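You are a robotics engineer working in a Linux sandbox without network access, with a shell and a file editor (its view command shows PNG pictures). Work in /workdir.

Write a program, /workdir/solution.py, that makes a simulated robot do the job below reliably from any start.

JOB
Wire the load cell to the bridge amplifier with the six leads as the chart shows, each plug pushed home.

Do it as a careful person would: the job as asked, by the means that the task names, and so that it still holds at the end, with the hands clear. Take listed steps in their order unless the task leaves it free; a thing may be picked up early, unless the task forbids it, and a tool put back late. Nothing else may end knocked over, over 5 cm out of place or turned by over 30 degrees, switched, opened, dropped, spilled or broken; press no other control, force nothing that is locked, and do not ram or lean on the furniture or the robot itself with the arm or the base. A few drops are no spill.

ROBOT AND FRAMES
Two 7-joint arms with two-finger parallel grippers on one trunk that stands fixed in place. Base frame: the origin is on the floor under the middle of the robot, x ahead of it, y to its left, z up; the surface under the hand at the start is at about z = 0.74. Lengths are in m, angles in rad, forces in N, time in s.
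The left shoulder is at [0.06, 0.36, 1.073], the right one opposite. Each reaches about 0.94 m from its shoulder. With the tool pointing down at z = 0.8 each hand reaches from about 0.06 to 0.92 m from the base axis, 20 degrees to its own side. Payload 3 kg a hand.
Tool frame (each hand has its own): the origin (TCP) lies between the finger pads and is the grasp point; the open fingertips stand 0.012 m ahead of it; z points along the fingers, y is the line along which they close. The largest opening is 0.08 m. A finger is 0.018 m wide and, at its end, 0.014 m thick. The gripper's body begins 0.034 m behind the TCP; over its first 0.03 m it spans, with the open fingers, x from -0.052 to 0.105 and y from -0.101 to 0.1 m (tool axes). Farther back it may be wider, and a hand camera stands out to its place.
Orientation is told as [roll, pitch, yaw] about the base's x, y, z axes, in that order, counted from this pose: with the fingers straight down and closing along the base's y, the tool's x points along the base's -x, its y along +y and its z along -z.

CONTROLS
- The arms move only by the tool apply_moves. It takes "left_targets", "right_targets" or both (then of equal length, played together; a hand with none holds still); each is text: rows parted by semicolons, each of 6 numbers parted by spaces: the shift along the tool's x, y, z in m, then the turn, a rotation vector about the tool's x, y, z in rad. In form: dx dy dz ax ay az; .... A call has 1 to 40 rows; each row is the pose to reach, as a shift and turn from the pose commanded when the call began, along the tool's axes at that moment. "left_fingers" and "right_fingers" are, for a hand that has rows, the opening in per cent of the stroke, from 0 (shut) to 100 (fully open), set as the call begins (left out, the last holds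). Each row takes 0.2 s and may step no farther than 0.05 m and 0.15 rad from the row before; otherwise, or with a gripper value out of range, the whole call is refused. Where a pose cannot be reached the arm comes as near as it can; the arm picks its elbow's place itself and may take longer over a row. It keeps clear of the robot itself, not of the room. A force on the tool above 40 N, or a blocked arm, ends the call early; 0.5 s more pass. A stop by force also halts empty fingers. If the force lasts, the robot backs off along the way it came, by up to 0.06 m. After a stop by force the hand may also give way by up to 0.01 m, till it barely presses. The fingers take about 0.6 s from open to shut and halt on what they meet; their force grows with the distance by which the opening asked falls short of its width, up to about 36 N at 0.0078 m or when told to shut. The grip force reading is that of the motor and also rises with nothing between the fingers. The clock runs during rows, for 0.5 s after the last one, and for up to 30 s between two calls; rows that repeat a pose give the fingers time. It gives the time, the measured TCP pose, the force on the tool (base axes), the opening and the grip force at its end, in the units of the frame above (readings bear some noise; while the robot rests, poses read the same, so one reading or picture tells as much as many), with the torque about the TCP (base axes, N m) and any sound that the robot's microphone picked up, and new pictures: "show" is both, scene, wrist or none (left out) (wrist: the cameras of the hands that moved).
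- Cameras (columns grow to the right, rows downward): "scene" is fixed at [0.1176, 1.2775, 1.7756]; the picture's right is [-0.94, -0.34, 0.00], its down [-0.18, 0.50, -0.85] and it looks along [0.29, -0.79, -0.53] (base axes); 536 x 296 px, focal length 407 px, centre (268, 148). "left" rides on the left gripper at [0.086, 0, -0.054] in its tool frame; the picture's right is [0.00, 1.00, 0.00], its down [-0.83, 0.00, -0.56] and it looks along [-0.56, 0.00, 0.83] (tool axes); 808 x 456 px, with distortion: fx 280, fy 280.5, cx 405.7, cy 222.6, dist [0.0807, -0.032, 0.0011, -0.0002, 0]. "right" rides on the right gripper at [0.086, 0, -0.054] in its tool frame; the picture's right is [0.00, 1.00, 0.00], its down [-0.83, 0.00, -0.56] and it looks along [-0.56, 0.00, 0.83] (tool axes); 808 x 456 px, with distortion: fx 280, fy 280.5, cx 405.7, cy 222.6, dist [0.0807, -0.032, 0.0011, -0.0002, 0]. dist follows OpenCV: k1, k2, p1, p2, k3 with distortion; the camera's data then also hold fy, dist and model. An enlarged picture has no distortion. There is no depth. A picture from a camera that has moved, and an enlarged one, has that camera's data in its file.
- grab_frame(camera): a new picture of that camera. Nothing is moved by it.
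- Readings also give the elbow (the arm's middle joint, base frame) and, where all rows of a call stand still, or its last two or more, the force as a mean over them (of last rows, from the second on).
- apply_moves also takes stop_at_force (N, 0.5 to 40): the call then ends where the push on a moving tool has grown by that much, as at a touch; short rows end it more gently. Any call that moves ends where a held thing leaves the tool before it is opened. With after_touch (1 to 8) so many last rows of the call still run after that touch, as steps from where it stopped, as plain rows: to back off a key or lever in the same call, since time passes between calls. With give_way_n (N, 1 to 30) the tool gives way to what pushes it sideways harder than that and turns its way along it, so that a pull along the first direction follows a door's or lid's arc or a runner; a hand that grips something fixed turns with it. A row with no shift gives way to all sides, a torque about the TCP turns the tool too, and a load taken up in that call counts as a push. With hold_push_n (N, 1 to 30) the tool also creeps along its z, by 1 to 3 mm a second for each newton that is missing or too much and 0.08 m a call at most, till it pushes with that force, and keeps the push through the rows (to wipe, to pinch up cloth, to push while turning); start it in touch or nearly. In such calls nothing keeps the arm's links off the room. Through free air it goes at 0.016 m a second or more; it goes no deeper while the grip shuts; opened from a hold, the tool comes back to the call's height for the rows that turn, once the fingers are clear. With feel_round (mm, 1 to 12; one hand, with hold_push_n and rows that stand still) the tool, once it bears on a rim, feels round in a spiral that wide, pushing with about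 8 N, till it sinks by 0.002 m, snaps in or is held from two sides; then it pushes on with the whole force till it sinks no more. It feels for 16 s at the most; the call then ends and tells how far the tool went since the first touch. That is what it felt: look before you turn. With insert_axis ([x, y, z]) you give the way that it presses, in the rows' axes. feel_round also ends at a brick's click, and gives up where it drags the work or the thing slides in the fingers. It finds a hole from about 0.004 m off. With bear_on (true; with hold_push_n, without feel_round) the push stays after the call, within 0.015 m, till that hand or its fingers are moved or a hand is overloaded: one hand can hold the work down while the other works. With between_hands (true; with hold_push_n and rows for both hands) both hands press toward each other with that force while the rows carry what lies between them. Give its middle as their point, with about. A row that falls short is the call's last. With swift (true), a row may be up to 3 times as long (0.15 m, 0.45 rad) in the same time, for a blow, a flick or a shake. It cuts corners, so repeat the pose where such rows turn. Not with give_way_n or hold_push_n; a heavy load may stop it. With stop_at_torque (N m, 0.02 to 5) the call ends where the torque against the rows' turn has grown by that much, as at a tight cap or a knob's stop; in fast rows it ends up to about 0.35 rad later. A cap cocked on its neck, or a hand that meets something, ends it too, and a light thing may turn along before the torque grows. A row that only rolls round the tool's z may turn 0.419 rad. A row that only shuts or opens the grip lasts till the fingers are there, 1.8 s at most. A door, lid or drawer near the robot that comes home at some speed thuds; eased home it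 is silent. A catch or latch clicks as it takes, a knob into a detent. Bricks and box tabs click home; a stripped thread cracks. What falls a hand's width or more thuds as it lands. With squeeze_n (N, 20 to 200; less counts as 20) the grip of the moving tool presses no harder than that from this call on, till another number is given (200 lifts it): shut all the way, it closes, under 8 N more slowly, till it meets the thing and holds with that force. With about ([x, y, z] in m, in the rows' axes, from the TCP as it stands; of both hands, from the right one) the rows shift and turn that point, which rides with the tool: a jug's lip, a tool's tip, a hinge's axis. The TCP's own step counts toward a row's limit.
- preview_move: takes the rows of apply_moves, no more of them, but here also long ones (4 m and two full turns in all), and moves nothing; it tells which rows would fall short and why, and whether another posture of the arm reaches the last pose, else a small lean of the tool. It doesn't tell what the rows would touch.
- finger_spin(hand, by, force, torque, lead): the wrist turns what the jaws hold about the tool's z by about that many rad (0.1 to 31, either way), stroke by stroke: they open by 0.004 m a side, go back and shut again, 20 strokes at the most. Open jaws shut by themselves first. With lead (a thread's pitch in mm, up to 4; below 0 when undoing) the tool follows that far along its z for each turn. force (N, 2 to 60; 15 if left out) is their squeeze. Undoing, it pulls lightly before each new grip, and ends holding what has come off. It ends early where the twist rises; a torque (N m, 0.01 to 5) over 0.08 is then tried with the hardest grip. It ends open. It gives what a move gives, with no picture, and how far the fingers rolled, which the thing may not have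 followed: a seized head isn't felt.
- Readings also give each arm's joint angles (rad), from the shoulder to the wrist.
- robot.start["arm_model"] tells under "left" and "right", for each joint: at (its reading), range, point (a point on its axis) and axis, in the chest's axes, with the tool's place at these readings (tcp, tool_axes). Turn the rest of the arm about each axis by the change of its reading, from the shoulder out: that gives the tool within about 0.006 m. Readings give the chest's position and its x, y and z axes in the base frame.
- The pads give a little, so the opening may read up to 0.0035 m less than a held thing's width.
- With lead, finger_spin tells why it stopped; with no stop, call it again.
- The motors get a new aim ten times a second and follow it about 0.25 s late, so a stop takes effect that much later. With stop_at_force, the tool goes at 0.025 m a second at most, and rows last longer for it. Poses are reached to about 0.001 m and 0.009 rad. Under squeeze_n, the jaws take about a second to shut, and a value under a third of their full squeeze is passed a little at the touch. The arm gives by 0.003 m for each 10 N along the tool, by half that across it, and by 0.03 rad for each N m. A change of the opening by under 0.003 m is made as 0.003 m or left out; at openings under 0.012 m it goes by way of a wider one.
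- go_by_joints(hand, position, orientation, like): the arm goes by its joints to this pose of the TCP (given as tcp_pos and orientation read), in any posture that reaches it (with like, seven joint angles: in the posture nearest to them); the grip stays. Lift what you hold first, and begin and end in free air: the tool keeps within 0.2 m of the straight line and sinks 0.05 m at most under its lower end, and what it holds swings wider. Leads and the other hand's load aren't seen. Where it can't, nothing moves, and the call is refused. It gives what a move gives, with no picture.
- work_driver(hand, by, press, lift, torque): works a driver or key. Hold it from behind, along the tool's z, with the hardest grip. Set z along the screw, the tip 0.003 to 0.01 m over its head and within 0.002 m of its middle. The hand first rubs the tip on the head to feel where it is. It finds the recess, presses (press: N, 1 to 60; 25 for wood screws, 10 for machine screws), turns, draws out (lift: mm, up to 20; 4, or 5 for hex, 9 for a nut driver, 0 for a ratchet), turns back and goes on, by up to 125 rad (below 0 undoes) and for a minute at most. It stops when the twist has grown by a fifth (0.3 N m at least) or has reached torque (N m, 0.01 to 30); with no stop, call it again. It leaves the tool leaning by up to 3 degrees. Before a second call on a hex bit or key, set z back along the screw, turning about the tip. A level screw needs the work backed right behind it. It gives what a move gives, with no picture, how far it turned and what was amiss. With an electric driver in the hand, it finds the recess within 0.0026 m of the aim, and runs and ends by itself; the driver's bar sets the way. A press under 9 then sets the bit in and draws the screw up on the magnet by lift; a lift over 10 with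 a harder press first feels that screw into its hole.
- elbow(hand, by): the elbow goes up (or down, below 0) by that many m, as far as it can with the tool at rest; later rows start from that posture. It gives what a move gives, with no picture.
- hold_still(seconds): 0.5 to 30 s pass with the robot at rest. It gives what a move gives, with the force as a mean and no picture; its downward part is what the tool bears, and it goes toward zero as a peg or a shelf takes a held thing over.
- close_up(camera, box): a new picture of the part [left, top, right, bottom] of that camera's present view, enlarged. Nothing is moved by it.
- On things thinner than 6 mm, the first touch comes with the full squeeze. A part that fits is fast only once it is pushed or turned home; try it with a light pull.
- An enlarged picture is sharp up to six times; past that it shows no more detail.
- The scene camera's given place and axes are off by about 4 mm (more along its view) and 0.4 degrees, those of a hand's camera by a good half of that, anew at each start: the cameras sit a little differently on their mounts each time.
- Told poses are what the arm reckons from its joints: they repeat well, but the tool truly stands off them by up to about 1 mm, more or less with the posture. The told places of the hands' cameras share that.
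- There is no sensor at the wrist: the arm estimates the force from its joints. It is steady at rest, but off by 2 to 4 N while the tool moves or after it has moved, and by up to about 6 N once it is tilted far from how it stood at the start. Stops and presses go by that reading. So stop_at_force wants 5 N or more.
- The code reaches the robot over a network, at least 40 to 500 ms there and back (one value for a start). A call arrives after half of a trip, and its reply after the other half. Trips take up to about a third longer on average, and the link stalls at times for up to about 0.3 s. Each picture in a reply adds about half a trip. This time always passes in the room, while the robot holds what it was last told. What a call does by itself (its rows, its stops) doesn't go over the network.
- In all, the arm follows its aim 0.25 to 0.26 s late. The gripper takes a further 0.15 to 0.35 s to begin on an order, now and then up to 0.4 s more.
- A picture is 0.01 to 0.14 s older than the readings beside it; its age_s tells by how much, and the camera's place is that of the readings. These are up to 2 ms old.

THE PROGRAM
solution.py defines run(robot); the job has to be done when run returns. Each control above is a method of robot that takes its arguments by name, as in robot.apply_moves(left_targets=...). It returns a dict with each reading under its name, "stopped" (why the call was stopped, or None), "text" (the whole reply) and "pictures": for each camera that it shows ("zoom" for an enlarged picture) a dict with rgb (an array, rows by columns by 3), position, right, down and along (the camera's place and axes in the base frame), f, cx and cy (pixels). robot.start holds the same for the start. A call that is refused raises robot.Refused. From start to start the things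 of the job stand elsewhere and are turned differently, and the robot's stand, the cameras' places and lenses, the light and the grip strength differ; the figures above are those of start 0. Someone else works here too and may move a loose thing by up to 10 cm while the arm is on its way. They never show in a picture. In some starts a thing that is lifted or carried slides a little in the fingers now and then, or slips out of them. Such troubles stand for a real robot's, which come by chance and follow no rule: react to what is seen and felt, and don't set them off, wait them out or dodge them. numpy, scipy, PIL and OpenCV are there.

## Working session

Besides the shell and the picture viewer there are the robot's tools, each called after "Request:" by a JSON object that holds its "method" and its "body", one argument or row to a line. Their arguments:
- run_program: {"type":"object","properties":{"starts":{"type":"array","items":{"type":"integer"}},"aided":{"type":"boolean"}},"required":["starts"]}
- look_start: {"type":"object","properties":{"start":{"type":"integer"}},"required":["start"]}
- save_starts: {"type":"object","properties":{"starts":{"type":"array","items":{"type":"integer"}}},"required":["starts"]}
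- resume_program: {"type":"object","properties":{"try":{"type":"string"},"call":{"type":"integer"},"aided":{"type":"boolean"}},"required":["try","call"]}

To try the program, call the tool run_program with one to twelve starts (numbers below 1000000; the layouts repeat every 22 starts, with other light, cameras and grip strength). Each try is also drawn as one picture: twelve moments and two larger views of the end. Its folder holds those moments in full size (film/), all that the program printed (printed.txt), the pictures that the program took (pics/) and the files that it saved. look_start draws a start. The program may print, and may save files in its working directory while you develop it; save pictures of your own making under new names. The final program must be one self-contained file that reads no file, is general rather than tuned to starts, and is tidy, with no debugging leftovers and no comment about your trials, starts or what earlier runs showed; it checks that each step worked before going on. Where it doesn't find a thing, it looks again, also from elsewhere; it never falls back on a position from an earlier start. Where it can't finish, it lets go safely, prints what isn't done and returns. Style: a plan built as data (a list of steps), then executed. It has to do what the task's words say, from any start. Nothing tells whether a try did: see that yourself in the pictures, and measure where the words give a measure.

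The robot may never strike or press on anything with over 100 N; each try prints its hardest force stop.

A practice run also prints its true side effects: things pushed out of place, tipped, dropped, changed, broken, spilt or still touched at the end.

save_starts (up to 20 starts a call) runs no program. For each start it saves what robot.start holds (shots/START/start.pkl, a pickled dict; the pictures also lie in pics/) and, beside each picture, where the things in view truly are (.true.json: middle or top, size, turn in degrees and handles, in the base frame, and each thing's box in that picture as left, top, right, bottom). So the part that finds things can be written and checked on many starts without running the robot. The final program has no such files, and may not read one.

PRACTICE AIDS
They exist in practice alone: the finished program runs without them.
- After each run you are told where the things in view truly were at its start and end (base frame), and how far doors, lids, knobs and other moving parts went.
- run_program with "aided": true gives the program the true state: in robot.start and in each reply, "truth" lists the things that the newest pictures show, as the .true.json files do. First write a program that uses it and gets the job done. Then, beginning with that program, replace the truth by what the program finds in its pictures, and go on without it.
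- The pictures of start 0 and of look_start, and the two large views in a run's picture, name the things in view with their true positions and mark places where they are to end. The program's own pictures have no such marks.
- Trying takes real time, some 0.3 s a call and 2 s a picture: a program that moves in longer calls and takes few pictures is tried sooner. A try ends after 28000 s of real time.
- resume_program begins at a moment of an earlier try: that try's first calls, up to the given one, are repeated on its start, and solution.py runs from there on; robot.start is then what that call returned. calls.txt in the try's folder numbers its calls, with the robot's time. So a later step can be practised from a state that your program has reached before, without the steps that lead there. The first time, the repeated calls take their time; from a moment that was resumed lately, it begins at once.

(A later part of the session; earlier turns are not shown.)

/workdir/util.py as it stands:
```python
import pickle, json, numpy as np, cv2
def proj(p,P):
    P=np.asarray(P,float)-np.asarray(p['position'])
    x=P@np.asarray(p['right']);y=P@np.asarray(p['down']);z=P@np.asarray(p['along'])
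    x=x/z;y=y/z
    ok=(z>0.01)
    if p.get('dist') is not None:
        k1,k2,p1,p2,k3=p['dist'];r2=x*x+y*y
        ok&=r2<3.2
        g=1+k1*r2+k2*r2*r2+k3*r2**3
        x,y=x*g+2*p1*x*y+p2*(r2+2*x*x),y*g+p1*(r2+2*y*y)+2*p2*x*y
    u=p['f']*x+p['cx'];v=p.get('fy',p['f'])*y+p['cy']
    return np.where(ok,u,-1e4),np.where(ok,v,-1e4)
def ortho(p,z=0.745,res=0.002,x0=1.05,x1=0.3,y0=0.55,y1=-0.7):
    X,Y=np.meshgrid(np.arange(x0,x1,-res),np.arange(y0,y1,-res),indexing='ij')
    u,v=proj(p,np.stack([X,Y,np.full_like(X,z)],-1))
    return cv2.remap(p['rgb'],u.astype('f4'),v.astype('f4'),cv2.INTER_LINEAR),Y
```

View /workdir/view/o0.png

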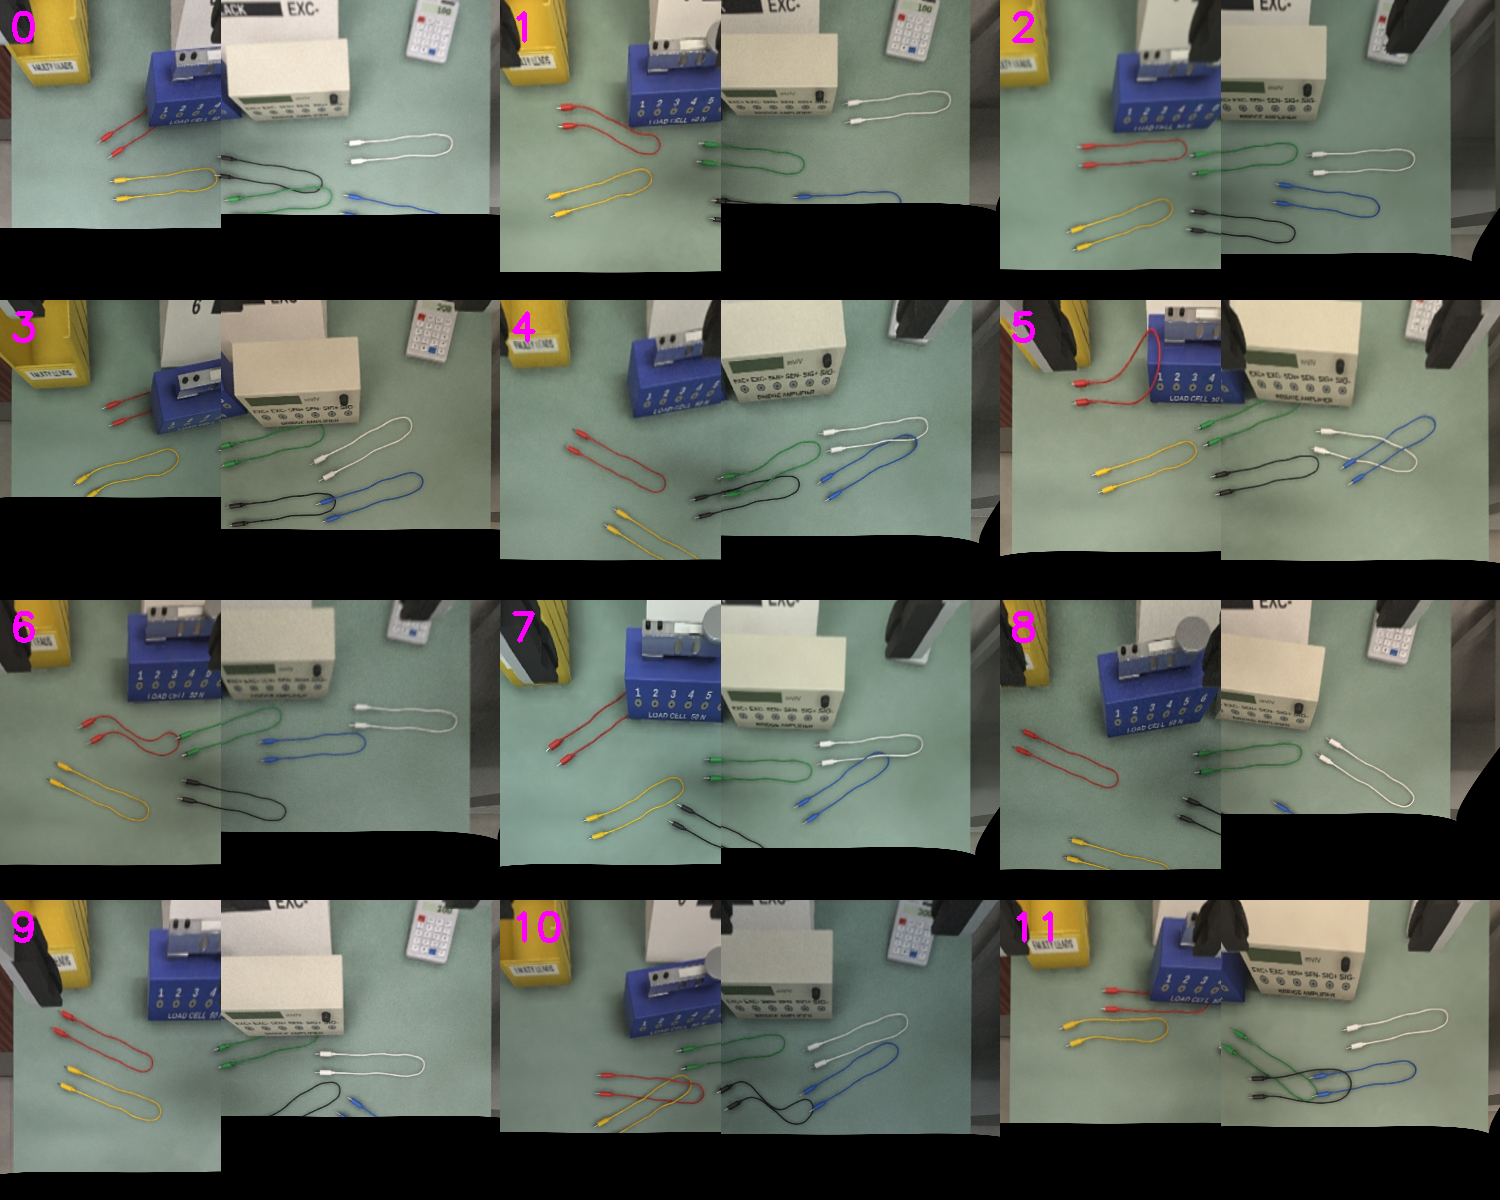

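View /workdir/view/o1.png

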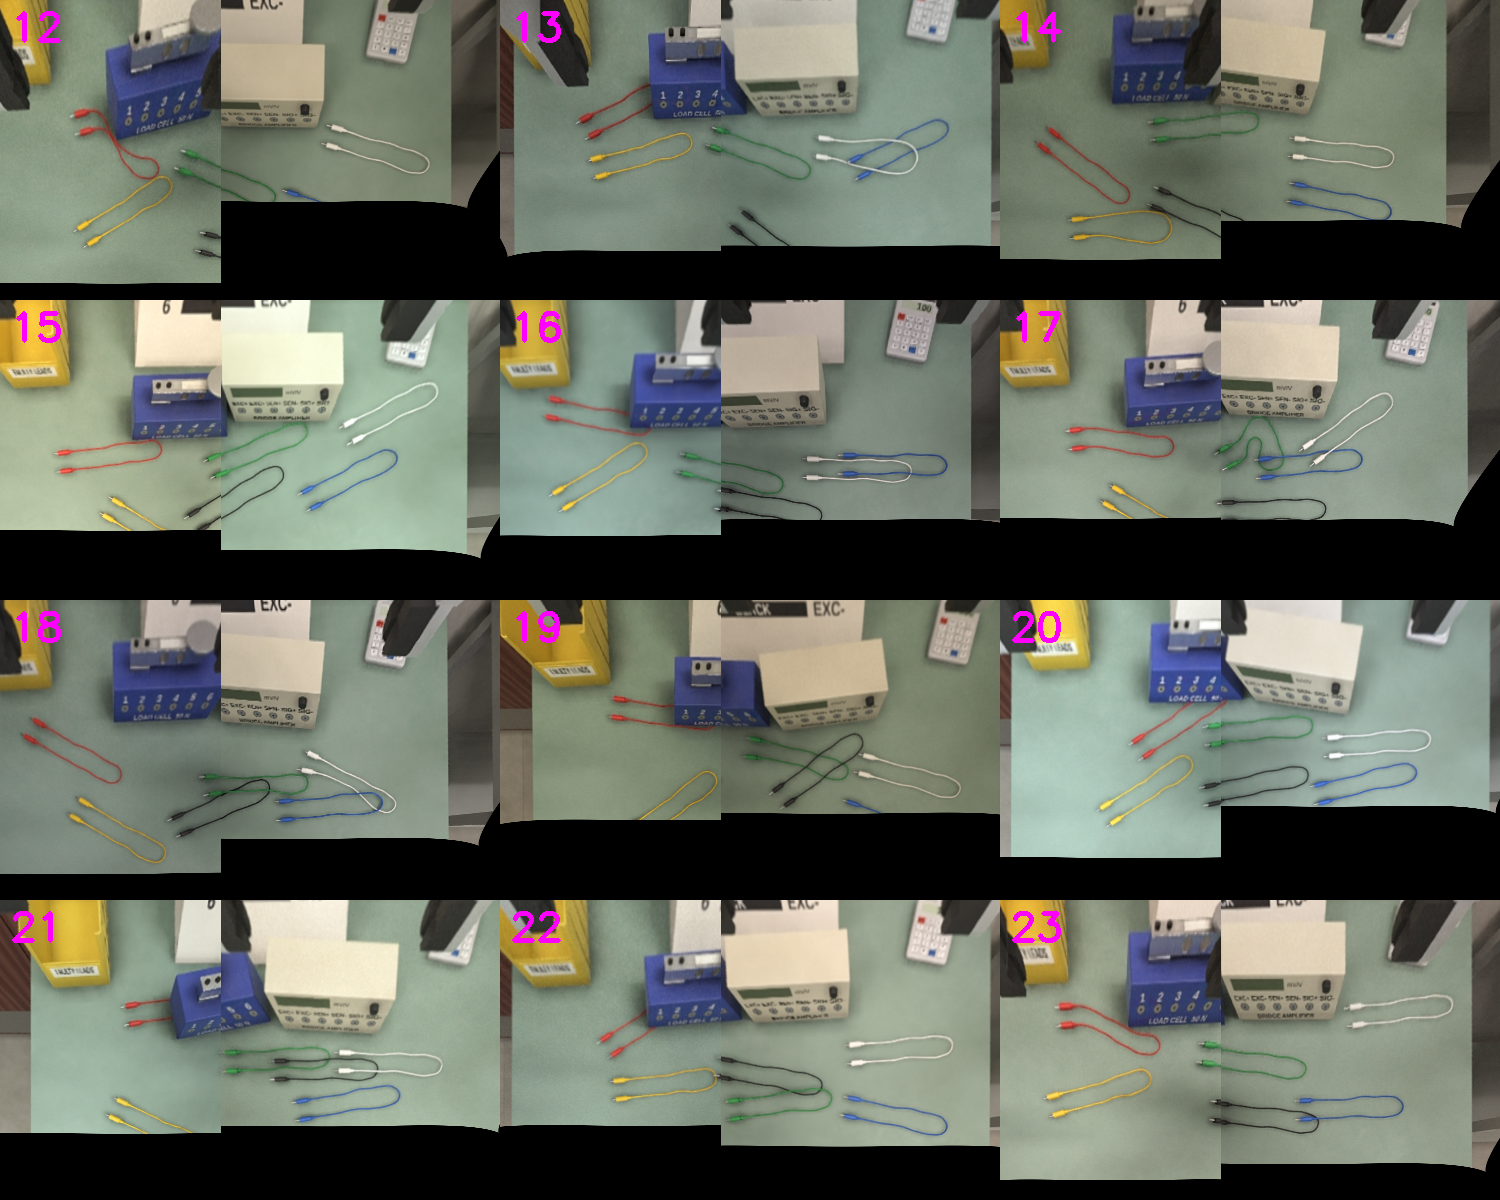

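```bash
cd /workdir; cat > lib0.py <<'E'
import numpy as np, cv2, pickle, time, os
from scipy.spatial.transform import Rotation as Rot
R0=np.diag([-1.,1,-1])
def ori(yaw=0,tilt=0,roll=0):
    return Rot.from_euler('xyz',[roll,-tilt,yaw]).as_matrix()@R0
D=np.radians
class Bot:
    def __init__(s,robot):
        s.r=robot; s.last=robot.start; s.n=0
    def pose(s,h):
        return np.array(s.last[h+'_tcp_pos']),Rot.from_euler('xyz',s.last[h+'_orientation']).as_matrix()@R0
    def rows(s,h,p,R,n=None,step=0.045,turn=0.14):
        p0,Ra=s.pose(h)
        if p is None:p=p0
        if R is None:R=Ra
        d=Ra.T@(np.asarray(p)-p0); w=Rot.from_matrix(Ra.T@R).as_rotvec()
        m=max(1,int(np.ceil(max(np.linalg.norm(d)/step,np.linalg.norm(w)/turn))))
        if n is None: return m
        return ';'.join(' '.join('%.5f'%v for v in np.r_[d,w]*(i+1)/n) for i in range(n))
    def go(s,left=None,right=None,step=0.045,say=True,**kw):
        t={h:v for h,v in (('left',left),('right',right)) if v is not None}
        n=min(40,max(s.rows(h,*v,step=step) for h,v in t.items()))
        for h,v in t.items(): kw[h+'_targets']=s.rows(h,*v,n=n)
        t0=time.time()
        s.last=s.r.apply_moves(**kw)
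        if say:
            for h in t: s.say(h)
        return s.last
    def say(s,h):
        r=s.last
        print('t',r['time'],h,r[h+'_tcp_pos'],r[h+'_orientation'],'F',r[h+'_wrist_force'],'w',r[h+'_grip_width'],r[h+'_grasp_force'],'q',r[h+'_joint angles'],r['stopped'])
    def save(s,name,pic):
        pic=dict(pic); pic['state']={k:v for k,v in s.last.items() if k!='pictures'}
        pickle.dump(pic,open(name+'.pkl','wb'))
        return pic
    def snap(s,cam,name):
        r=s.r.grab_frame(camera=cam)
        if 'truth' in r: s.last['truth']=r['truth']
        return s.save(name,r['pictures'][cam])
    def zoom(s,cam,box,name):
        r=s.r.close_up(camera=cam,box=[int(v) for v in box])
        return s.save(name,r['pictures']['zoom'])
E
cat util.py lib0.py > solution.py; cat >> solution.py <<'E'
def run(robot):
    b=Bot(robot)
    print(os.getcwd())
    b.go(left=([0.66,0.10,0.86],ori(0,D(25))),right=([0.62,-0.3,1.0],ori(0,D(25))))
    b.snap('left','a_cell')
    r=robot.close_up(camera='left',box=[250,150,550,320]); print(r['text'], {k:(v if k!='rgb' else v.shape) for k,v in r['pictures']['zoom'].items()}, list(r.keys()))
    b.save('a_cellz',r['pictures']['zoom'])
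    b.go(left=([0.55,0.3,1.0],ori(0,0)),right=([0.66,-0.15,0.86],ori(0,D(25))))
    b.snap('right','a_amp')
    b.zoom('right',[250,150,550,320],'a_ampz')
    b.go(left=([0.55,0.1,0.95],ori(0,0)),right=([0.55,-0.2,0.99],ori(D(90),D(50))))
    print(b.last['text'])
    b.snap('right','a_side')
    b.zoom('right',[250,100,550,400],'a_sidez')
    b.snap('scene','a_scene')
E
```

```text
(no output)
```

Request:
{"method": "run_program", "body": {
  "starts": [2],
  "aided": true
}}

```text
start 2: the program ran to its end; ended at 11 s after 10 calls; force stops 0; side effects: none; picture: runs/003_start2/film.png
truly, at the start (base frame, m): red lead middle [0.674, 0.193, 0.742]; red plug middle [0.64, 0.331, 0.746], turned 26.0 degrees; red plug middle [0.686, 0.335, 0.746], turned -179.0 degrees; blue lead middle [0.546, -0.29, 0.742]; blue plug middle [0.544, -0.149, 0.746], turned 10.0 degrees; blue plug middle [0.589, -0.155, 0.746], turned 168.0 degrees; green lead middle [0.663, -0.084, 0.742]; green plug middle [0.62, 0.051, 0.746], turned -176.0 degrees; green plug middle [0.666, 0.058, 0.746], turned -177.0 degrees; white lead middle [0.651, -0.378, 0.742]; white plug middle [0.619, -0.24, 0.746], turned 180.0 degrees; white plug middle [0.665, -0.237, 0.746], turned 178.0 degrees; yellow lead middle [0.505, 0.222, 0.742]; yellow plug middle [0.437, 0.347, 0.746], turned -173.0 degrees; yellow plug middle [0.481, 0.362, 0.746], turned 25.0 degrees; black lead middle [0.481, -0.077, 0.742]
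truly, at the end (base frame, m): red lead middle [0.674, 0.193, 0.742]; red plug middle [0.64, 0.331, 0.746], turned 26.0 degrees; red plug middle [0.686, 0.335, 0.746], turned -179.0 degrees; blue lead middle [0.546, -0.29, 0.742]; blue plug middle [0.544, -0.149, 0.746], turned 10.0 degrees; blue plug middle [0.589, -0.155, 0.746], turned 168.0 degrees; green lead middle [0.663, -0.084, 0.742]; green plug middle [0.62, 0.051, 0.746], turned -176.0 degrees; green plug middle [0.666, 0.058, 0.746], turned -177.0 degrees; white lead middle [0.651, -0.378, 0.742]; white plug middle [0.619, -0.24, 0.746], turned 180.0 degrees; white plug middle [0.665, -0.237, 0.746], turned 178.0 degrees; yellow lead middle [0.505, 0.222, 0.742]; yellow plug middle [0.437, 0.347, 0.746], turned -173.0 degrees; yellow plug middle [0.481, 0.362, 0.746], turned 25.0 degrees; black lead middle [0.481, -0.077, 0.742]
/workdir/runs/003_start2
t 3.3 left [0.661, 0.099, 0.86] [0.003, -0.438, -0.002] F [1.3, 2.1, 1.5] w 0.08 0.1 q [0.424, 0.524, -0.054, 2.044, -0.682, 0.215, 1.026] None
t 3.3 right [0.6198, -0.3, 1.0001] [-0.002, -0.433, 0.0] F [-0.3, 1.2, -3.2] w 0.08 0.1 q [0.141, 0.003, -0.042, 2.424, -0.155, 0.286, 0.241] None
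2.70 times; it has an f, cx and cy of its own {'position': array([0.5604, 0.099 , 0.873 ]), 'right': array([-4.0e-04,  1.0e+00,  3.7e-03]), 'down': array([ 0.5115, -0.0029,  0.8593]), 'along': array([ 0.8593,  0.0023, -0.5115]), 'f': 757.3, 'cx': 418.3, 'cy': 194.9, 'age_s': 0.017, 'rgb': (455, 808, 3)} ['stopped', 'text', '2.70 times; it has an f, cx and cy of its own', 'truth', 'pictures']
t 6.3 left [0.5498, 0.3003, 1.0] [-0.002, 0.003, -0.002] F [1.3, 0.8, 0.1] w 0.08 0.2 q [-0.098, -0.072, 0.216, 2.347, 0.024, 0.866, 0.101] None
t 6.3 right [0.6609, -0.1514, 0.8605] [0.002, -0.44, 0.002] F [-3.1, 0.2, -2.2] w 0.08 0.0 q [0.469, 0.487, -0.178, 2.145, -0.506, 0.11, 0.82] None
t 10.6 left [0.5502, 0.1019, 0.9499] [-0.002, 0.002, -0.002] F [2.2, 2.6, 1.7] w 0.08 0.0 q [0.117, 0.187, 0.374, 2.18, -0.091, 0.791, 0.546] None
t 10.6 right [0.5495, -0.1978, 0.9894] [0.002, -0.869, 1.565] F [-0.5, -4.4, 0.3] w 0.08 0.1 q [-1.41, 1.312, 1.545, 2.386, -0.693, 0.733, -0.997] None
time: 10.6
left_tcp_pos: [0.5502, 0.1019, 0.9499]
left_orientation: [-0.002, 0.002, -0.002]
left_wrist_force: [2.2, 2.6, 1.7]
left_wrist_torque: [-0.23, 0.05, 0.04]
left_grip_width: 0.08
left_grasp_force: 0.0
left_joint angles: [0.117, 0.187, 0.374, 2.18, -0.091, 0.791, 0.546]
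left_elbow: [0.1899, 0.3151, 1.3691]
right_tcp_pos: [0.5495, -0.1978, 0.9894]
right_orientation: [0.002, -0.869, 1.565]
right_wrist_force: [-0.5, -4.4, 0.3]
right_wrist_torque: [0.32, -0.18, -0.04]
right_grip_width: 0.08
right_grasp_force: 0.1
right_joint angles: [-1.41, 1.312, 1.545, 2.386, -0.693, 0.733, -0.997]
right_elbow: [0.19, -0.649, 1.1519]
left joints allow a turn about the tool's z of: [4.712, -1.571]
right joints allow a turn about the tool's z of: [4.189, -2.793]
chest position: [-0.0002, -0.0001, 1.073]
chest axes: [[1.0, 0.0, 0.0], [0.0, 1.0, 0.0001], [0.0, -0.0001, 1.0]]
```

```bash
cd /workdir; ls -t | head; find . -newer solution.py -type f | head -50
```

```text
runs
solution.py
lib0.py
view
util.py
shots
pics
start0
./runs/003_start2/solution.py
./runs/003_start2/a_amp.pkl
./runs/003_start2/a_ampz.pkl
./runs/003_start2/a_cellz.pkl
./runs/003_start2/a_side.pkl
./runs/003_start2/a_sidez.pkl
./runs/003_start2/printed.txt
./runs/003_start2/a_scene.pkl
./runs/003_start2/a_cell.pkl
```

```bash
cd /workdir; ls -R runs/003_start2; cat runs/003_start2/calls.txt | cut -c1-200; cat > mont.py <<'E'
import sys,pickle,cv2,numpy as np,os
# usage: mont.py out cols scale files...   (pictures of the hand cameras are turned upright)
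out,cols,scale=sys.argv[1],int(sys.argv[2]),float(sys.argv[3])
ims=[]
for f in sys.argv[4:]:
    im=pickle.load(open(f,'rb'))['rgb'][:,:,::-1] if f.endswith('pkl') else cv2.imread(f)
    if 'scene' not in f and 'film' not in f and 'view/' not in f: im=im[::-1,::-1]
    k=min(808/im.shape[1],456/im.shape[0])*scale
    im=cv2.resize(im,None,fx=k,fy=k,interpolation=cv2.INTER_AREA if k<1 else cv2.INTER_CUBIC)
    c=np.zeros((int(456*scale)+1,int(808*scale)+1,3),'u1');c[:im.shape[0],:im.shape[1]]=im
    cv2.putText(c,os.path.basename(f)[:-4],(5,18),0,0.55,(255,0,255),2);ims.append(c)
while len(ims)%cols: ims.append(ims[0]*0)
cv2.imwrite('/workdir/view/'+out+'.png',np.vstack([np.hstack(ims[i:i+cols]) for i in range(0,len(ims),cols)]))
E
cd runs/003_start2; python3 ../../mont.py a 2 1 a_cell.pkl a_cellz.pkl a_amp.pkl a_ampz.pkl a_side.pkl a_sidez.pkl
```

```text
runs/003_start2:
a_amp.pkl
a_ampz.pkl
a_cell.pkl
a_cellz.pkl
a_scene.pkl
a_side.pkl
a_sidez.pkl
calls.txt
film
film.png
pics
printed.txt
solution.py

runs/003_start2/film:
00_0s.png
01_0s.png
02_6s.png
03_6s.png
04_6s.png
05_6s.png
06_11s.png
07_11s.png
08_11s.png
09_11s.png
10_11s.png
11_11s.png

runs/003_start2/pics:
000_left.json
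000_left.png
000_right.json
000_right.png
000_scene.json
000_scene.png
002_left.json
002_left.png
003_zoom.json
003_zoom.png
006_right.json
006_right.png
007_zoom.json
007_zoom.png
009_right.json
009_right.png
010_zoom.json
010_zoom.png
011_scene.json
011_scene.png
1 3.3 s apply_moves
2 3.4 s grab_frame
3 3.6 s close_up
4 6.3 s apply_moves
5 6.5 s grab_frame
6 6.7 s close_up
7 10.6 s apply_moves
8 10.8 s grab_frame
9 11.0 s close_up
10 11.2 s grab_frame
```

View /workdir/view/a.png

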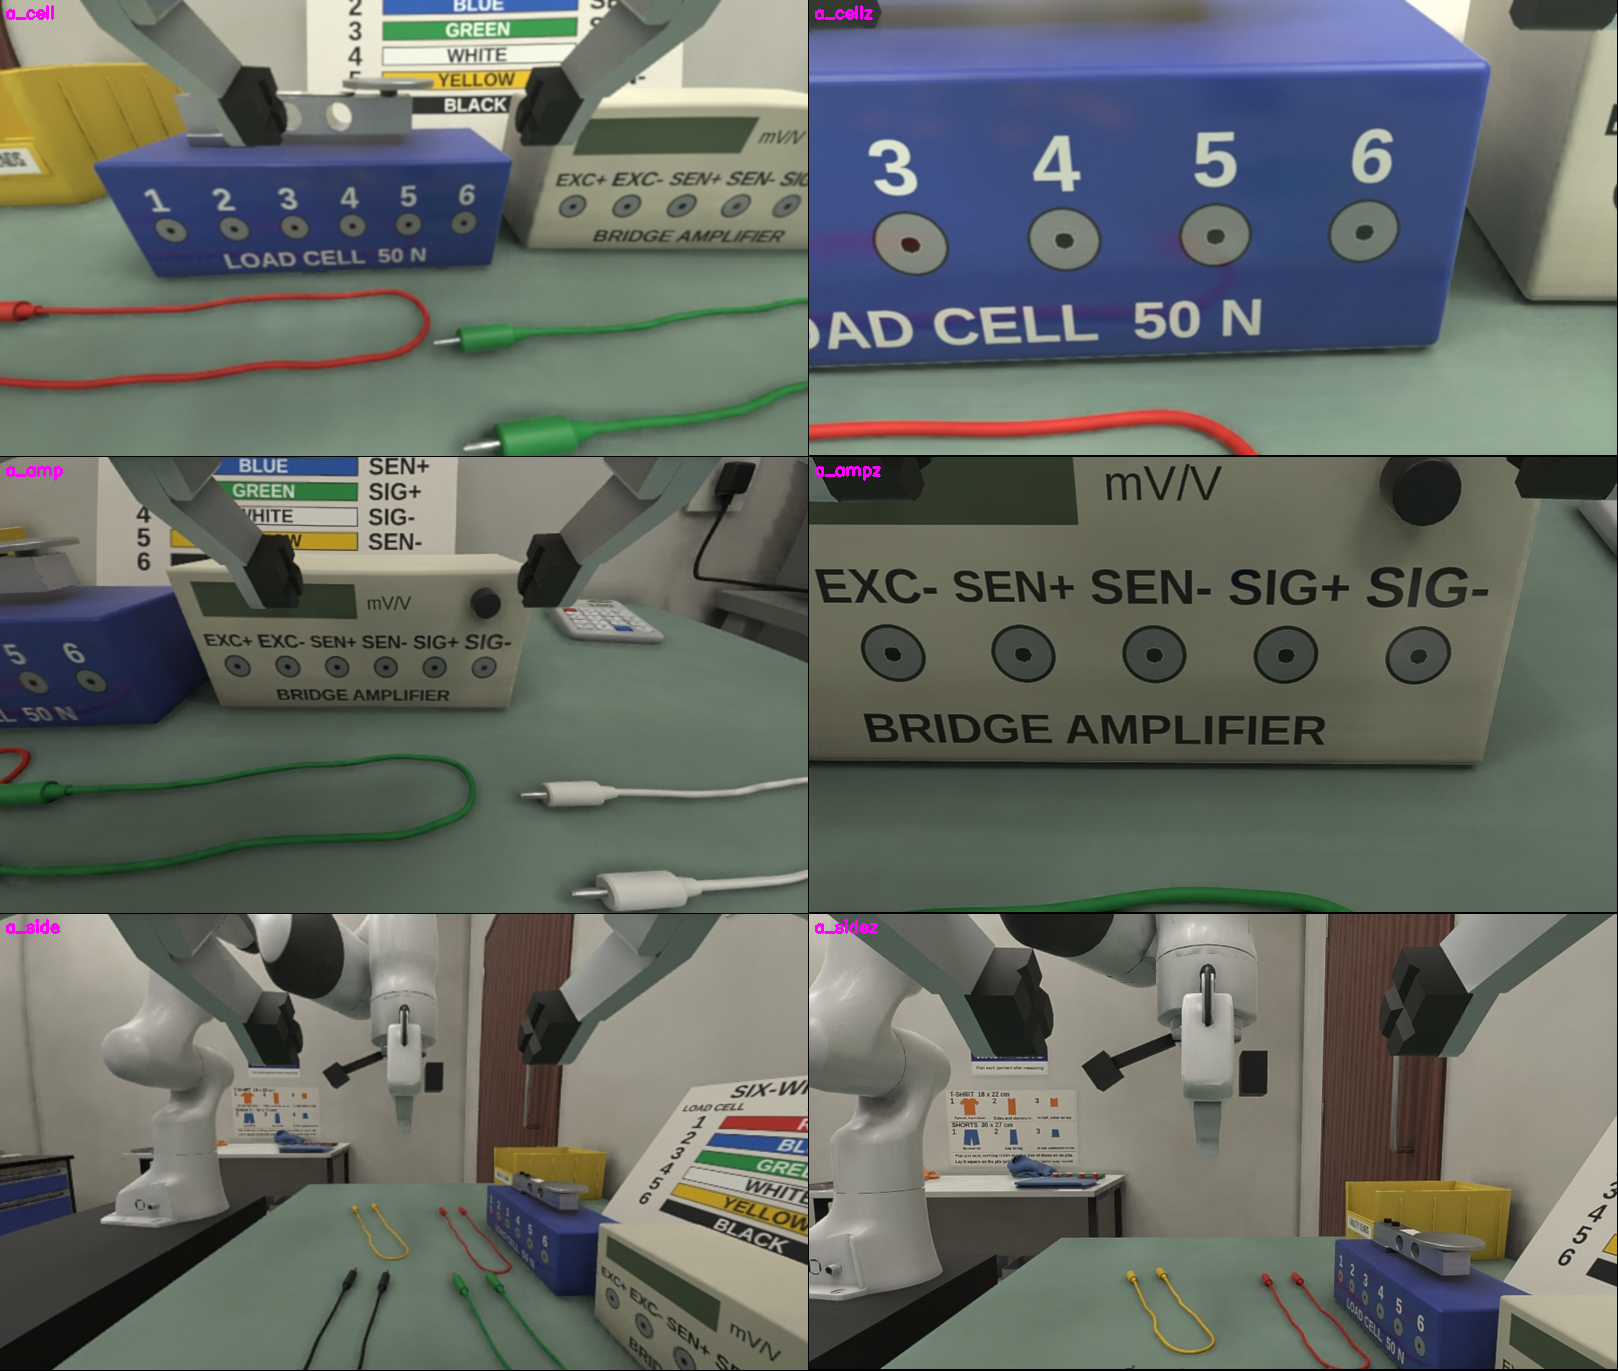

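```bash
cd /workdir; cat >> util.py <<'E'
def ray(p,u,v):
    pts=np.stack([np.atleast_1d(u),np.atleast_1d(v)],-1).astype('f8')
    K=np.array([[p['f'],0,p['cx']],[0,p.get('fy',p['f']),p['cy']],[0,0,1]])
    d=p.get('dist'); d=np.zeros(5) if d is None else np.asarray(d,float)
    n=cv2.undistortPointsIter(pts.reshape(-1,1,2),K,d,None,None,(3,30,1e-9)).reshape(-1,2)
    r=n[:,:1]*p['right']+n[:,1:]*p['down']+p['along']
    return r/np.linalg.norm(r,axis=1,keepdims=True)
def hit(p,u,v,n,d):
    r=ray(p,u,v);n=np.asarray(n,float)
    return p['position']+r*((d-p['position']@n)/(r@n))[:,None]
def tri(obs):
    A=np.zeros((3,3));b=np.zeros(3)
    for p,u,v in obs:
        r=ray(p,u,v)[0];M=np.eye(3)-np.outer(r,r);A+=M;b+=M@p['position']
    return np.linalg.solve(A,b)
def L(f): return pickle.load(open(f,'rb'))
E
python3 - <<'E'
from util import *
np.set_printoptions(precision=4,suppress=True)
d='runs/003_start2/'
p=L(d+'a_sidez.pkl');H,W=p['rgb'].shape[:2];print(H,W)
k=min(808/W,456/H)
def f(x,y): return W-1-(x-809)/k,H-1-(y-914)/k
for n,(x,y) in dict(cam_low=(1103,1091),cam_out=(1082,1070),cam_in=(1124,1077),box_lo_out=(1267,1096),box_hi_out=(1267,1051),box_lo_in=(1240,1093),wrist_out=(1257,1000),wrist_in=(1158,1000)).items():
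    P=hit(p,*f(x,y),[0,1,0],0.1019)[0];print(n,(P-[0.5502,0.1019,0.9499])*[-1,1,-1])
c=L(d+'a_cell.pkl');a=L(d+'a_amp.pkl')
g=lambda p,x,y,y0=0:(p,807-x,455-(y-y0))
print('s5',tri([g(c,408,224),g(a,33,683,457)]))
print('s6',tri([g(c,463,222),g(a,90,681,457)]))
print('e1',tri([g(c,572,206),g(a,237,666,457)]))
print('e2',tri([g(c,626,206),g(a,287,666,457)]))
print('e5',tri([g(c,787,205),g(a,434,667,457)]))
print('cell top r',tri([g(c,511,158),g(a,104,618,457)]))
print('amp top l',tri([g(c,548,103),g(a,167,571,457)]))
for x,y in [(521,795),(546,794),(604,793),(619,793),(572,892),(607,890),(683,888),(700,887)]:
    print(hit(*g(a,x,y,457),[0,0,1],0.746))
print(json.dumps(c['state']['truth'])[:1500])
E
```

```text
455 808
cam_low [ 0.0911 -0.     -0.049 ]
cam_out [ 0.1093 -0.     -0.0674]
cam_in [ 0.072  -0.     -0.0612]
box_lo_out [-0.0561 -0.     -0.0443]
box_hi_out [-0.0556 -0.     -0.0837]
box_lo_in [-0.0318 -0.     -0.047 ]
wrist_out [-0.0462 -0.     -0.1274]
wrist_in [ 0.0407 -0.     -0.1275]
s5 [0.7292 0.0948 0.7783]
s6 [0.7305 0.0568 0.7791]
e1 [ 0.7534 -0.0273  0.7797]
e2 [ 0.7523 -0.0645  0.7801]
e5 [ 0.7489 -0.1751  0.7814]
cell top r [0.736  0.031  0.8207]
amp top l [0.7646 0.0036 0.8455]
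[[ 0.6634 -0.2154  0.746 ]]
[[ 0.6644 -0.2289  0.746 ]]
[[ 0.6658 -0.2598  0.746 ]]
[[ 0.666  -0.2677  0.746 ]]
[[ 0.6182 -0.2184  0.746 ]]
[[ 0.6192 -0.2325  0.746 ]]
[[ 0.6202 -0.2629  0.746 ]]
[[ 0.6204 -0.2701  0.746 ]]
[{"name": "red lead", "centre": [0.674, 0.193, 0.742], "corners": [[0.642, 0.307, 0.746], [0.668, 0.09, 0.742], [0.701, 0.095, 0.742], [0.688, 0.311, 0.746]], "top_z": 0.746}, {"name": "red plug", "centre": [0.64, 0.331, 0.746], "size": [0.012, 0.012, 0.051], "yaw": 26.0, "tilt": 90, "foot_top_z": [0.74, 0.752]}, {"name": "red plug", "centre": [0.686, 0.335, 0.746], "size": [0.012, 0.012, 0.051], "yaw": -179.0, "tilt": 90, "foot_top_z": [0.74, 0.752]}, {"name": "blue lead", "centre": [0.546, -0.29, 0.742], "corners": [[0.514, -0.386, 0.742], [0.544, -0.391, 0.742], [0.586, -0.179, 0.746], [0.54, -0.172, 0.746]], "top_z": 0.746}, {"name": "blue plug", "centre": [0.544, -0.149, 0.746], "size": [0.012, 0.012, 0.051], "yaw": 10.0, "tilt": 90, "foot_top_z": [0.74, 0.752]}, {"name": "blue plug", "centre": [0.589, -0.155, 0.746], "size": [0.012, 0.012, 0.051], "yaw": 168.0, "tilt": 90, "foot_top_z": [0.74, 0.752]}, {"name": "green lead", "centre": [0.663, -0.084, 0.742], "corners": [[0.624, 0.028, 0.746], [0.66, -0.184, 0.742], [0.691, -0.182, 0.742], [0.669, 0.035, 0.746]], "top_z": 0.746}, {"name": "green plug", "centre": [0.62, 0.051, 0.746], "size": [0.012, 0.012, 0.051], "yaw": -176.0, "tilt": 90, "foot_top_z": [0.74, 0.752]}, {"name": "green plug", "centre": [0.666, 0.058, 0.746], "size": [0.012, 0.012, 0.051], "yaw": -177.0, "tilt": 90, "foot_top_z": [0.74, 0.752]}, {"name": "white lead", "centre": [0.651, -0.378, 0.742], "corners": [[0.621, -0.263, 0.746], [0.639, -0.478, 0.
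```

```bash
cd /workdir
python3 - <<'E'
import json
for i in range(40):
    z=set()
    for c in ['scene','left','right']:
        for t in json.load(open(f'shots/{i}/pics/000_{c}.true.json'))['things']:
            if 'plug' in t['name']: z.add((t['centre'][2],t['tilt']))
    print(i,sorted(z),end='; ')
E
cat util.py lib0.py > solution.py; cat >> solution.py <<'E'
def run(robot):
    b=Bot(robot)
    T=D(25); yaw=D(92)
    d=np.array([np.cos(yaw),np.sin(yaw),0])
    c=np.array([0.619,-0.24,0.746])
    g=c-d*0.011
    R=ori(yaw,T)
    b.go(right=(g+[0,0,0.10],R),left=([0.50,0.1,0.95],ori(D(-60),D(20))),right_fingers=35)
    b.snap('right','b0')
    b.go(right=(g+[0,0,0.025],R))
    b.snap('right','b1')
    b.go(right=(g+[0,0,0.0],R),stop_at_force=6,step=0.002)
    print(b.last['text'])
    p,_=b.pose('right')
    b.go(right=(p+[0,0,0.001],R))
    b.go(right=(None,None),right_fingers=0)
    b.go(right=(None,None))
    b.snap('right','b2')
    b.go(right=(g+[0,0,0.08],R))
    b.snap('right','b3')
    b.snap('left','b3l')
    b.go(right=([0.69,-0.2125,0.79],ori(D(-2),T)),left=([0.66,-0.06,0.83],ori(D(-75),D(30),D(0))) if 0 else ([0.58,0.0,0.83],ori(D(-70),D(30))))
    b.snap('right','b4')
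    b.snap('left','b4l')
    b.zoom('left',[300,130,540,330],'b4lz')
    b.zoom('right',[330,290,480,420],'b4z')
E
```

```text
0 [(0.746, 90)]; 1 [(0.746, 90)]; 2 [(0.746, 90)]; 3 [(0.746, 89), (0.746, 90)]; 4 [(0.746, 90)]; 5 [(0.746, 89), (0.746, 90)]; 6 [(0.746, 90)]; 7 [(0.746, 90)]; 8 [(0.746, 90)]; 9 [(0.746, 90)]; 10 [(0.746, 90)]; 11 [(0.746, 90)]; 12 [(0.746, 90)]; 13 [(0.746, 90)]; 14 [(0.746, 90)]; 15 [(0.746, 90)]; 16 [(0.746, 90)]; 17 [(0.746, 89), (0.746, 90)]; 18 [(0.746, 90)]; 19 [(0.746, 90)]; 20 [(0.746, 90)]; 21 [(0.746, 89), (0.746, 90)]; 22 [(0.746, 90)]; 23 [(0.746, 90)]; 24 [(0.746, 90)]; 25 [(0.746, 89), (0.746, 90)]; 26 [(0.746, 90)]; 27 [(0.746, 89), (0.746, 90)]; 28 [(0.746, 90)]; 29 [(0.746, 90)]; 30 [(0.746, 90)]; 31 [(0.746, 90)]; 32 [(0.746, 90)]; 33 [(0.746, 90)]; 34 [(0.746, 90)]; 35 [(0.746, 90)]; 36 [(0.746, 90)]; 37 [(0.746, 90)]; 38 [(0.746, 90)]; 39 [(0.746, 89), (0.746, 90)]; 
```

Request:
{"method": "run_program", "body": {
  "starts": [2],
  "aided": true
}}

```text
start 2: the program ran to its end; ended at 16 s after 17 calls; force stops 0; side effects: lc white lead a is still touched; picture: runs/004_start2/film.png
truly, at the start (base frame, m): red lead middle [0.674, 0.193, 0.742]; red plug middle [0.64, 0.331, 0.746], turned 26.0 degrees; red plug middle [0.686, 0.335, 0.746], turned -179.0 degrees; blue lead middle [0.546, -0.29, 0.742]; blue plug middle [0.544, -0.149, 0.746], turned 10.0 degrees; blue plug middle [0.589, -0.155, 0.746], turned 168.0 degrees; green lead middle [0.663, -0.084, 0.742]; green plug middle [0.62, 0.051, 0.746], turned -176.0 degrees; green plug middle [0.666, 0.058, 0.746], turned -177.0 degrees; white lead middle [0.651, -0.378, 0.742]; white plug middle [0.619, -0.24, 0.746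], turned 180.0 degrees; white plug middle [0.665, -0.237, 0.746], turned 178.0 degrees; yellow lead middle [0.505, 0.222, 0.742]; yellow plug middle [0.437, 0.347, 0.746], turned -173.0 degrees; yellow plug middle [0.481, 0.362, 0.746], turned 25.0 degrees; black lead middle [0.481, -0.077, 0.742]
truly, at the end (base frame, m): red lead middle [0.674, 0.193, 0.742]; blue lead middle [0.546, -0.29, 0.742]; blue plug middle [0.544, -0.149, 0.746], turned 10.0 degrees; blue plug middle [0.589, -0.155, 0.746], turned 166.0 degrees; green lead middle [0.663, -0.084, 0.742]; green plug middle [0.62, 0.051, 0.746], turned -176.0 degrees; green plug middle [0.666, 0.058, 0.746], turned -177.0 degrees; white lead middle [0.601, -0.308, 0.751]; white plug middle [0.703, -0.212, 0.781], turned 89.0 degrees; white plug middle [0.666, -0.237, 0.746], turned -178.0 degrees; yellow lead middle [0.505, 0.222, 0.742]; black lead middle [0.481, -0.077, 0.742]; black plug middle [0.478, 0.064, 0.746], turned 168.0 degrees; black plug middle [0.523, 0.058, 0.746], turned 167.0 degrees; bridge amplifier middle [0.797, -0.118, 0.793], turned -91.0 degrees; load cell stand middle [0.776, 0.152, 0.8], turned -87.0 degrees
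None
t 3.0 right [0.6196, -0.2507, 0.8459] [-0.004, -0.437, 1.609] F [0.4, -0.8, -1.2] w 0.0285 0.1 q [0.012, 0.431, 0.11, 2.131, 0.668, 0.658, -2.049] None
t 4.4 right [0.6186, -0.2511, 0.771] [0.003, -0.435, 1.604] F [1.4, -2.2, -1.3] w 0.0285 0.1 q [-0.012, 0.607, 0.148, 2.084, 0.723, 0.543, -2.136] None
t 7.6 right [0.6193, -0.2517, 0.7548] [0.002, -0.433, 1.604] F [0.3, -3.6, -1.5] w 0.0285 0.0 q [0.005, 0.648, 0.133, 2.061, 0.752, 0.529, -2.168] stopped in row 11 (right hand): the force on the tool changed by as much as was asked; the commanded pose now lies on the row's line, as far along as the tool got
time: 7.6
left_tcp_pos: [0.5, 0.0998, 0.9501]
left_orientation: [0.004, -0.349, -1.047]
left_wrist_force: [1.4, 1.6, 0.3]
left_wrist_torque: [-0.24, 0.02, -0.06]
left_grip_width: 0.08
left_grasp_force: 0.0
left_joint angles: [0.457, -0.007, 0.087, 2.524, 0.489, 0.354, -0.941]
left_elbow: [0.1279, 0.318, 1.39]
right_tcp_pos: [0.6193, -0.2517, 0.7548]
right_orientation: [0.002, -0.433, 1.604]
right_wrist_force: [0.3, -3.6, -1.5]
right_wrist_torque: [0.41, -0.02, -0.07]
right_grip_width: 0.0285
right_grasp_force: 0.0
right_joint angles: [0.005, 0.648, 0.133, 2.061, 0.752, 0.529, -2.168]
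right_elbow: [0.3161, -0.3481, 1.2759]
right joints allow a turn about the tool's z of: [4.363, -2.618]
chest position: [-0.0002, 0.0, 1.073]
chest axes: [[1.0, 0.0, 0.0], [0.0, 1.0, 0.0], [0.0, 0.0, 1.0]]
stopped in row 11 (right hand): the force on the tool changed by as much as was asked; the commanded pose now lies on the row's line, as far along as the tool got
t 8.4 right [0.6194, -0.2517, 0.7559] [-0.002, -0.442, 1.606] F [-0.3, -3.2, -1.6] w 0.0285 0.2 q [-0.003, 0.646, 0.141, 2.065, 0.761, 0.529, -2.178] None
t 9.7 right [0.6194, -0.2517, 0.7559] [-0.002, -0.442, 1.606] F [-0.3, -3.2, -1.6] w 0.0105 29.1 q [-0.003, 0.646, 0.141, 2.063, 0.761, 0.531, -2.178] None
t 10.5 right [0.6194, -0.2517, 0.7559] [-0.002, -0.442, 1.606] F [-0.3, -3.2, -1.5] w 0.0105 28.8 q [-0.003, 0.646, 0.141, 2.063, 0.761, 0.531, -2.178] None
t 11.8 right [0.6189, -0.2509, 0.8253] [0.007, -0.435, 1.6] F [-1.0, -1.8, -1.4] w 0.0105 29.0 q [0.016, 0.476, 0.11, 2.121, 0.686, 0.632, -2.066] None
t 15.6 left [0.5798, 0.0006, 0.8296] [0.004, -0.522, -1.221] F [3.8, 0.8, 1.5] w 0.08 0.0 q [0.302, 0.572, 0.353, 2.082, 0.918, 0.15, -1.546] None
t 15.6 right [0.691, -0.2121, 0.7909] [0.0, -0.441, -0.031] F [-2.5, -0.3, -2.2] w 0.0105 29.2 q [0.763, 0.775, -0.417, 1.983, 0.991, 0.077, -0.431] None
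```

```bash
cd /workdir; cd runs/$(ls runs | tail -1); python3 ../../mont.py a 3 0.7 b0.pkl b1.pkl b2.pkl b3.pkl b3l.pkl b4.pkl b4l.pkl b4lz.pkl b4z.pkl
```

```text
(no output)
```

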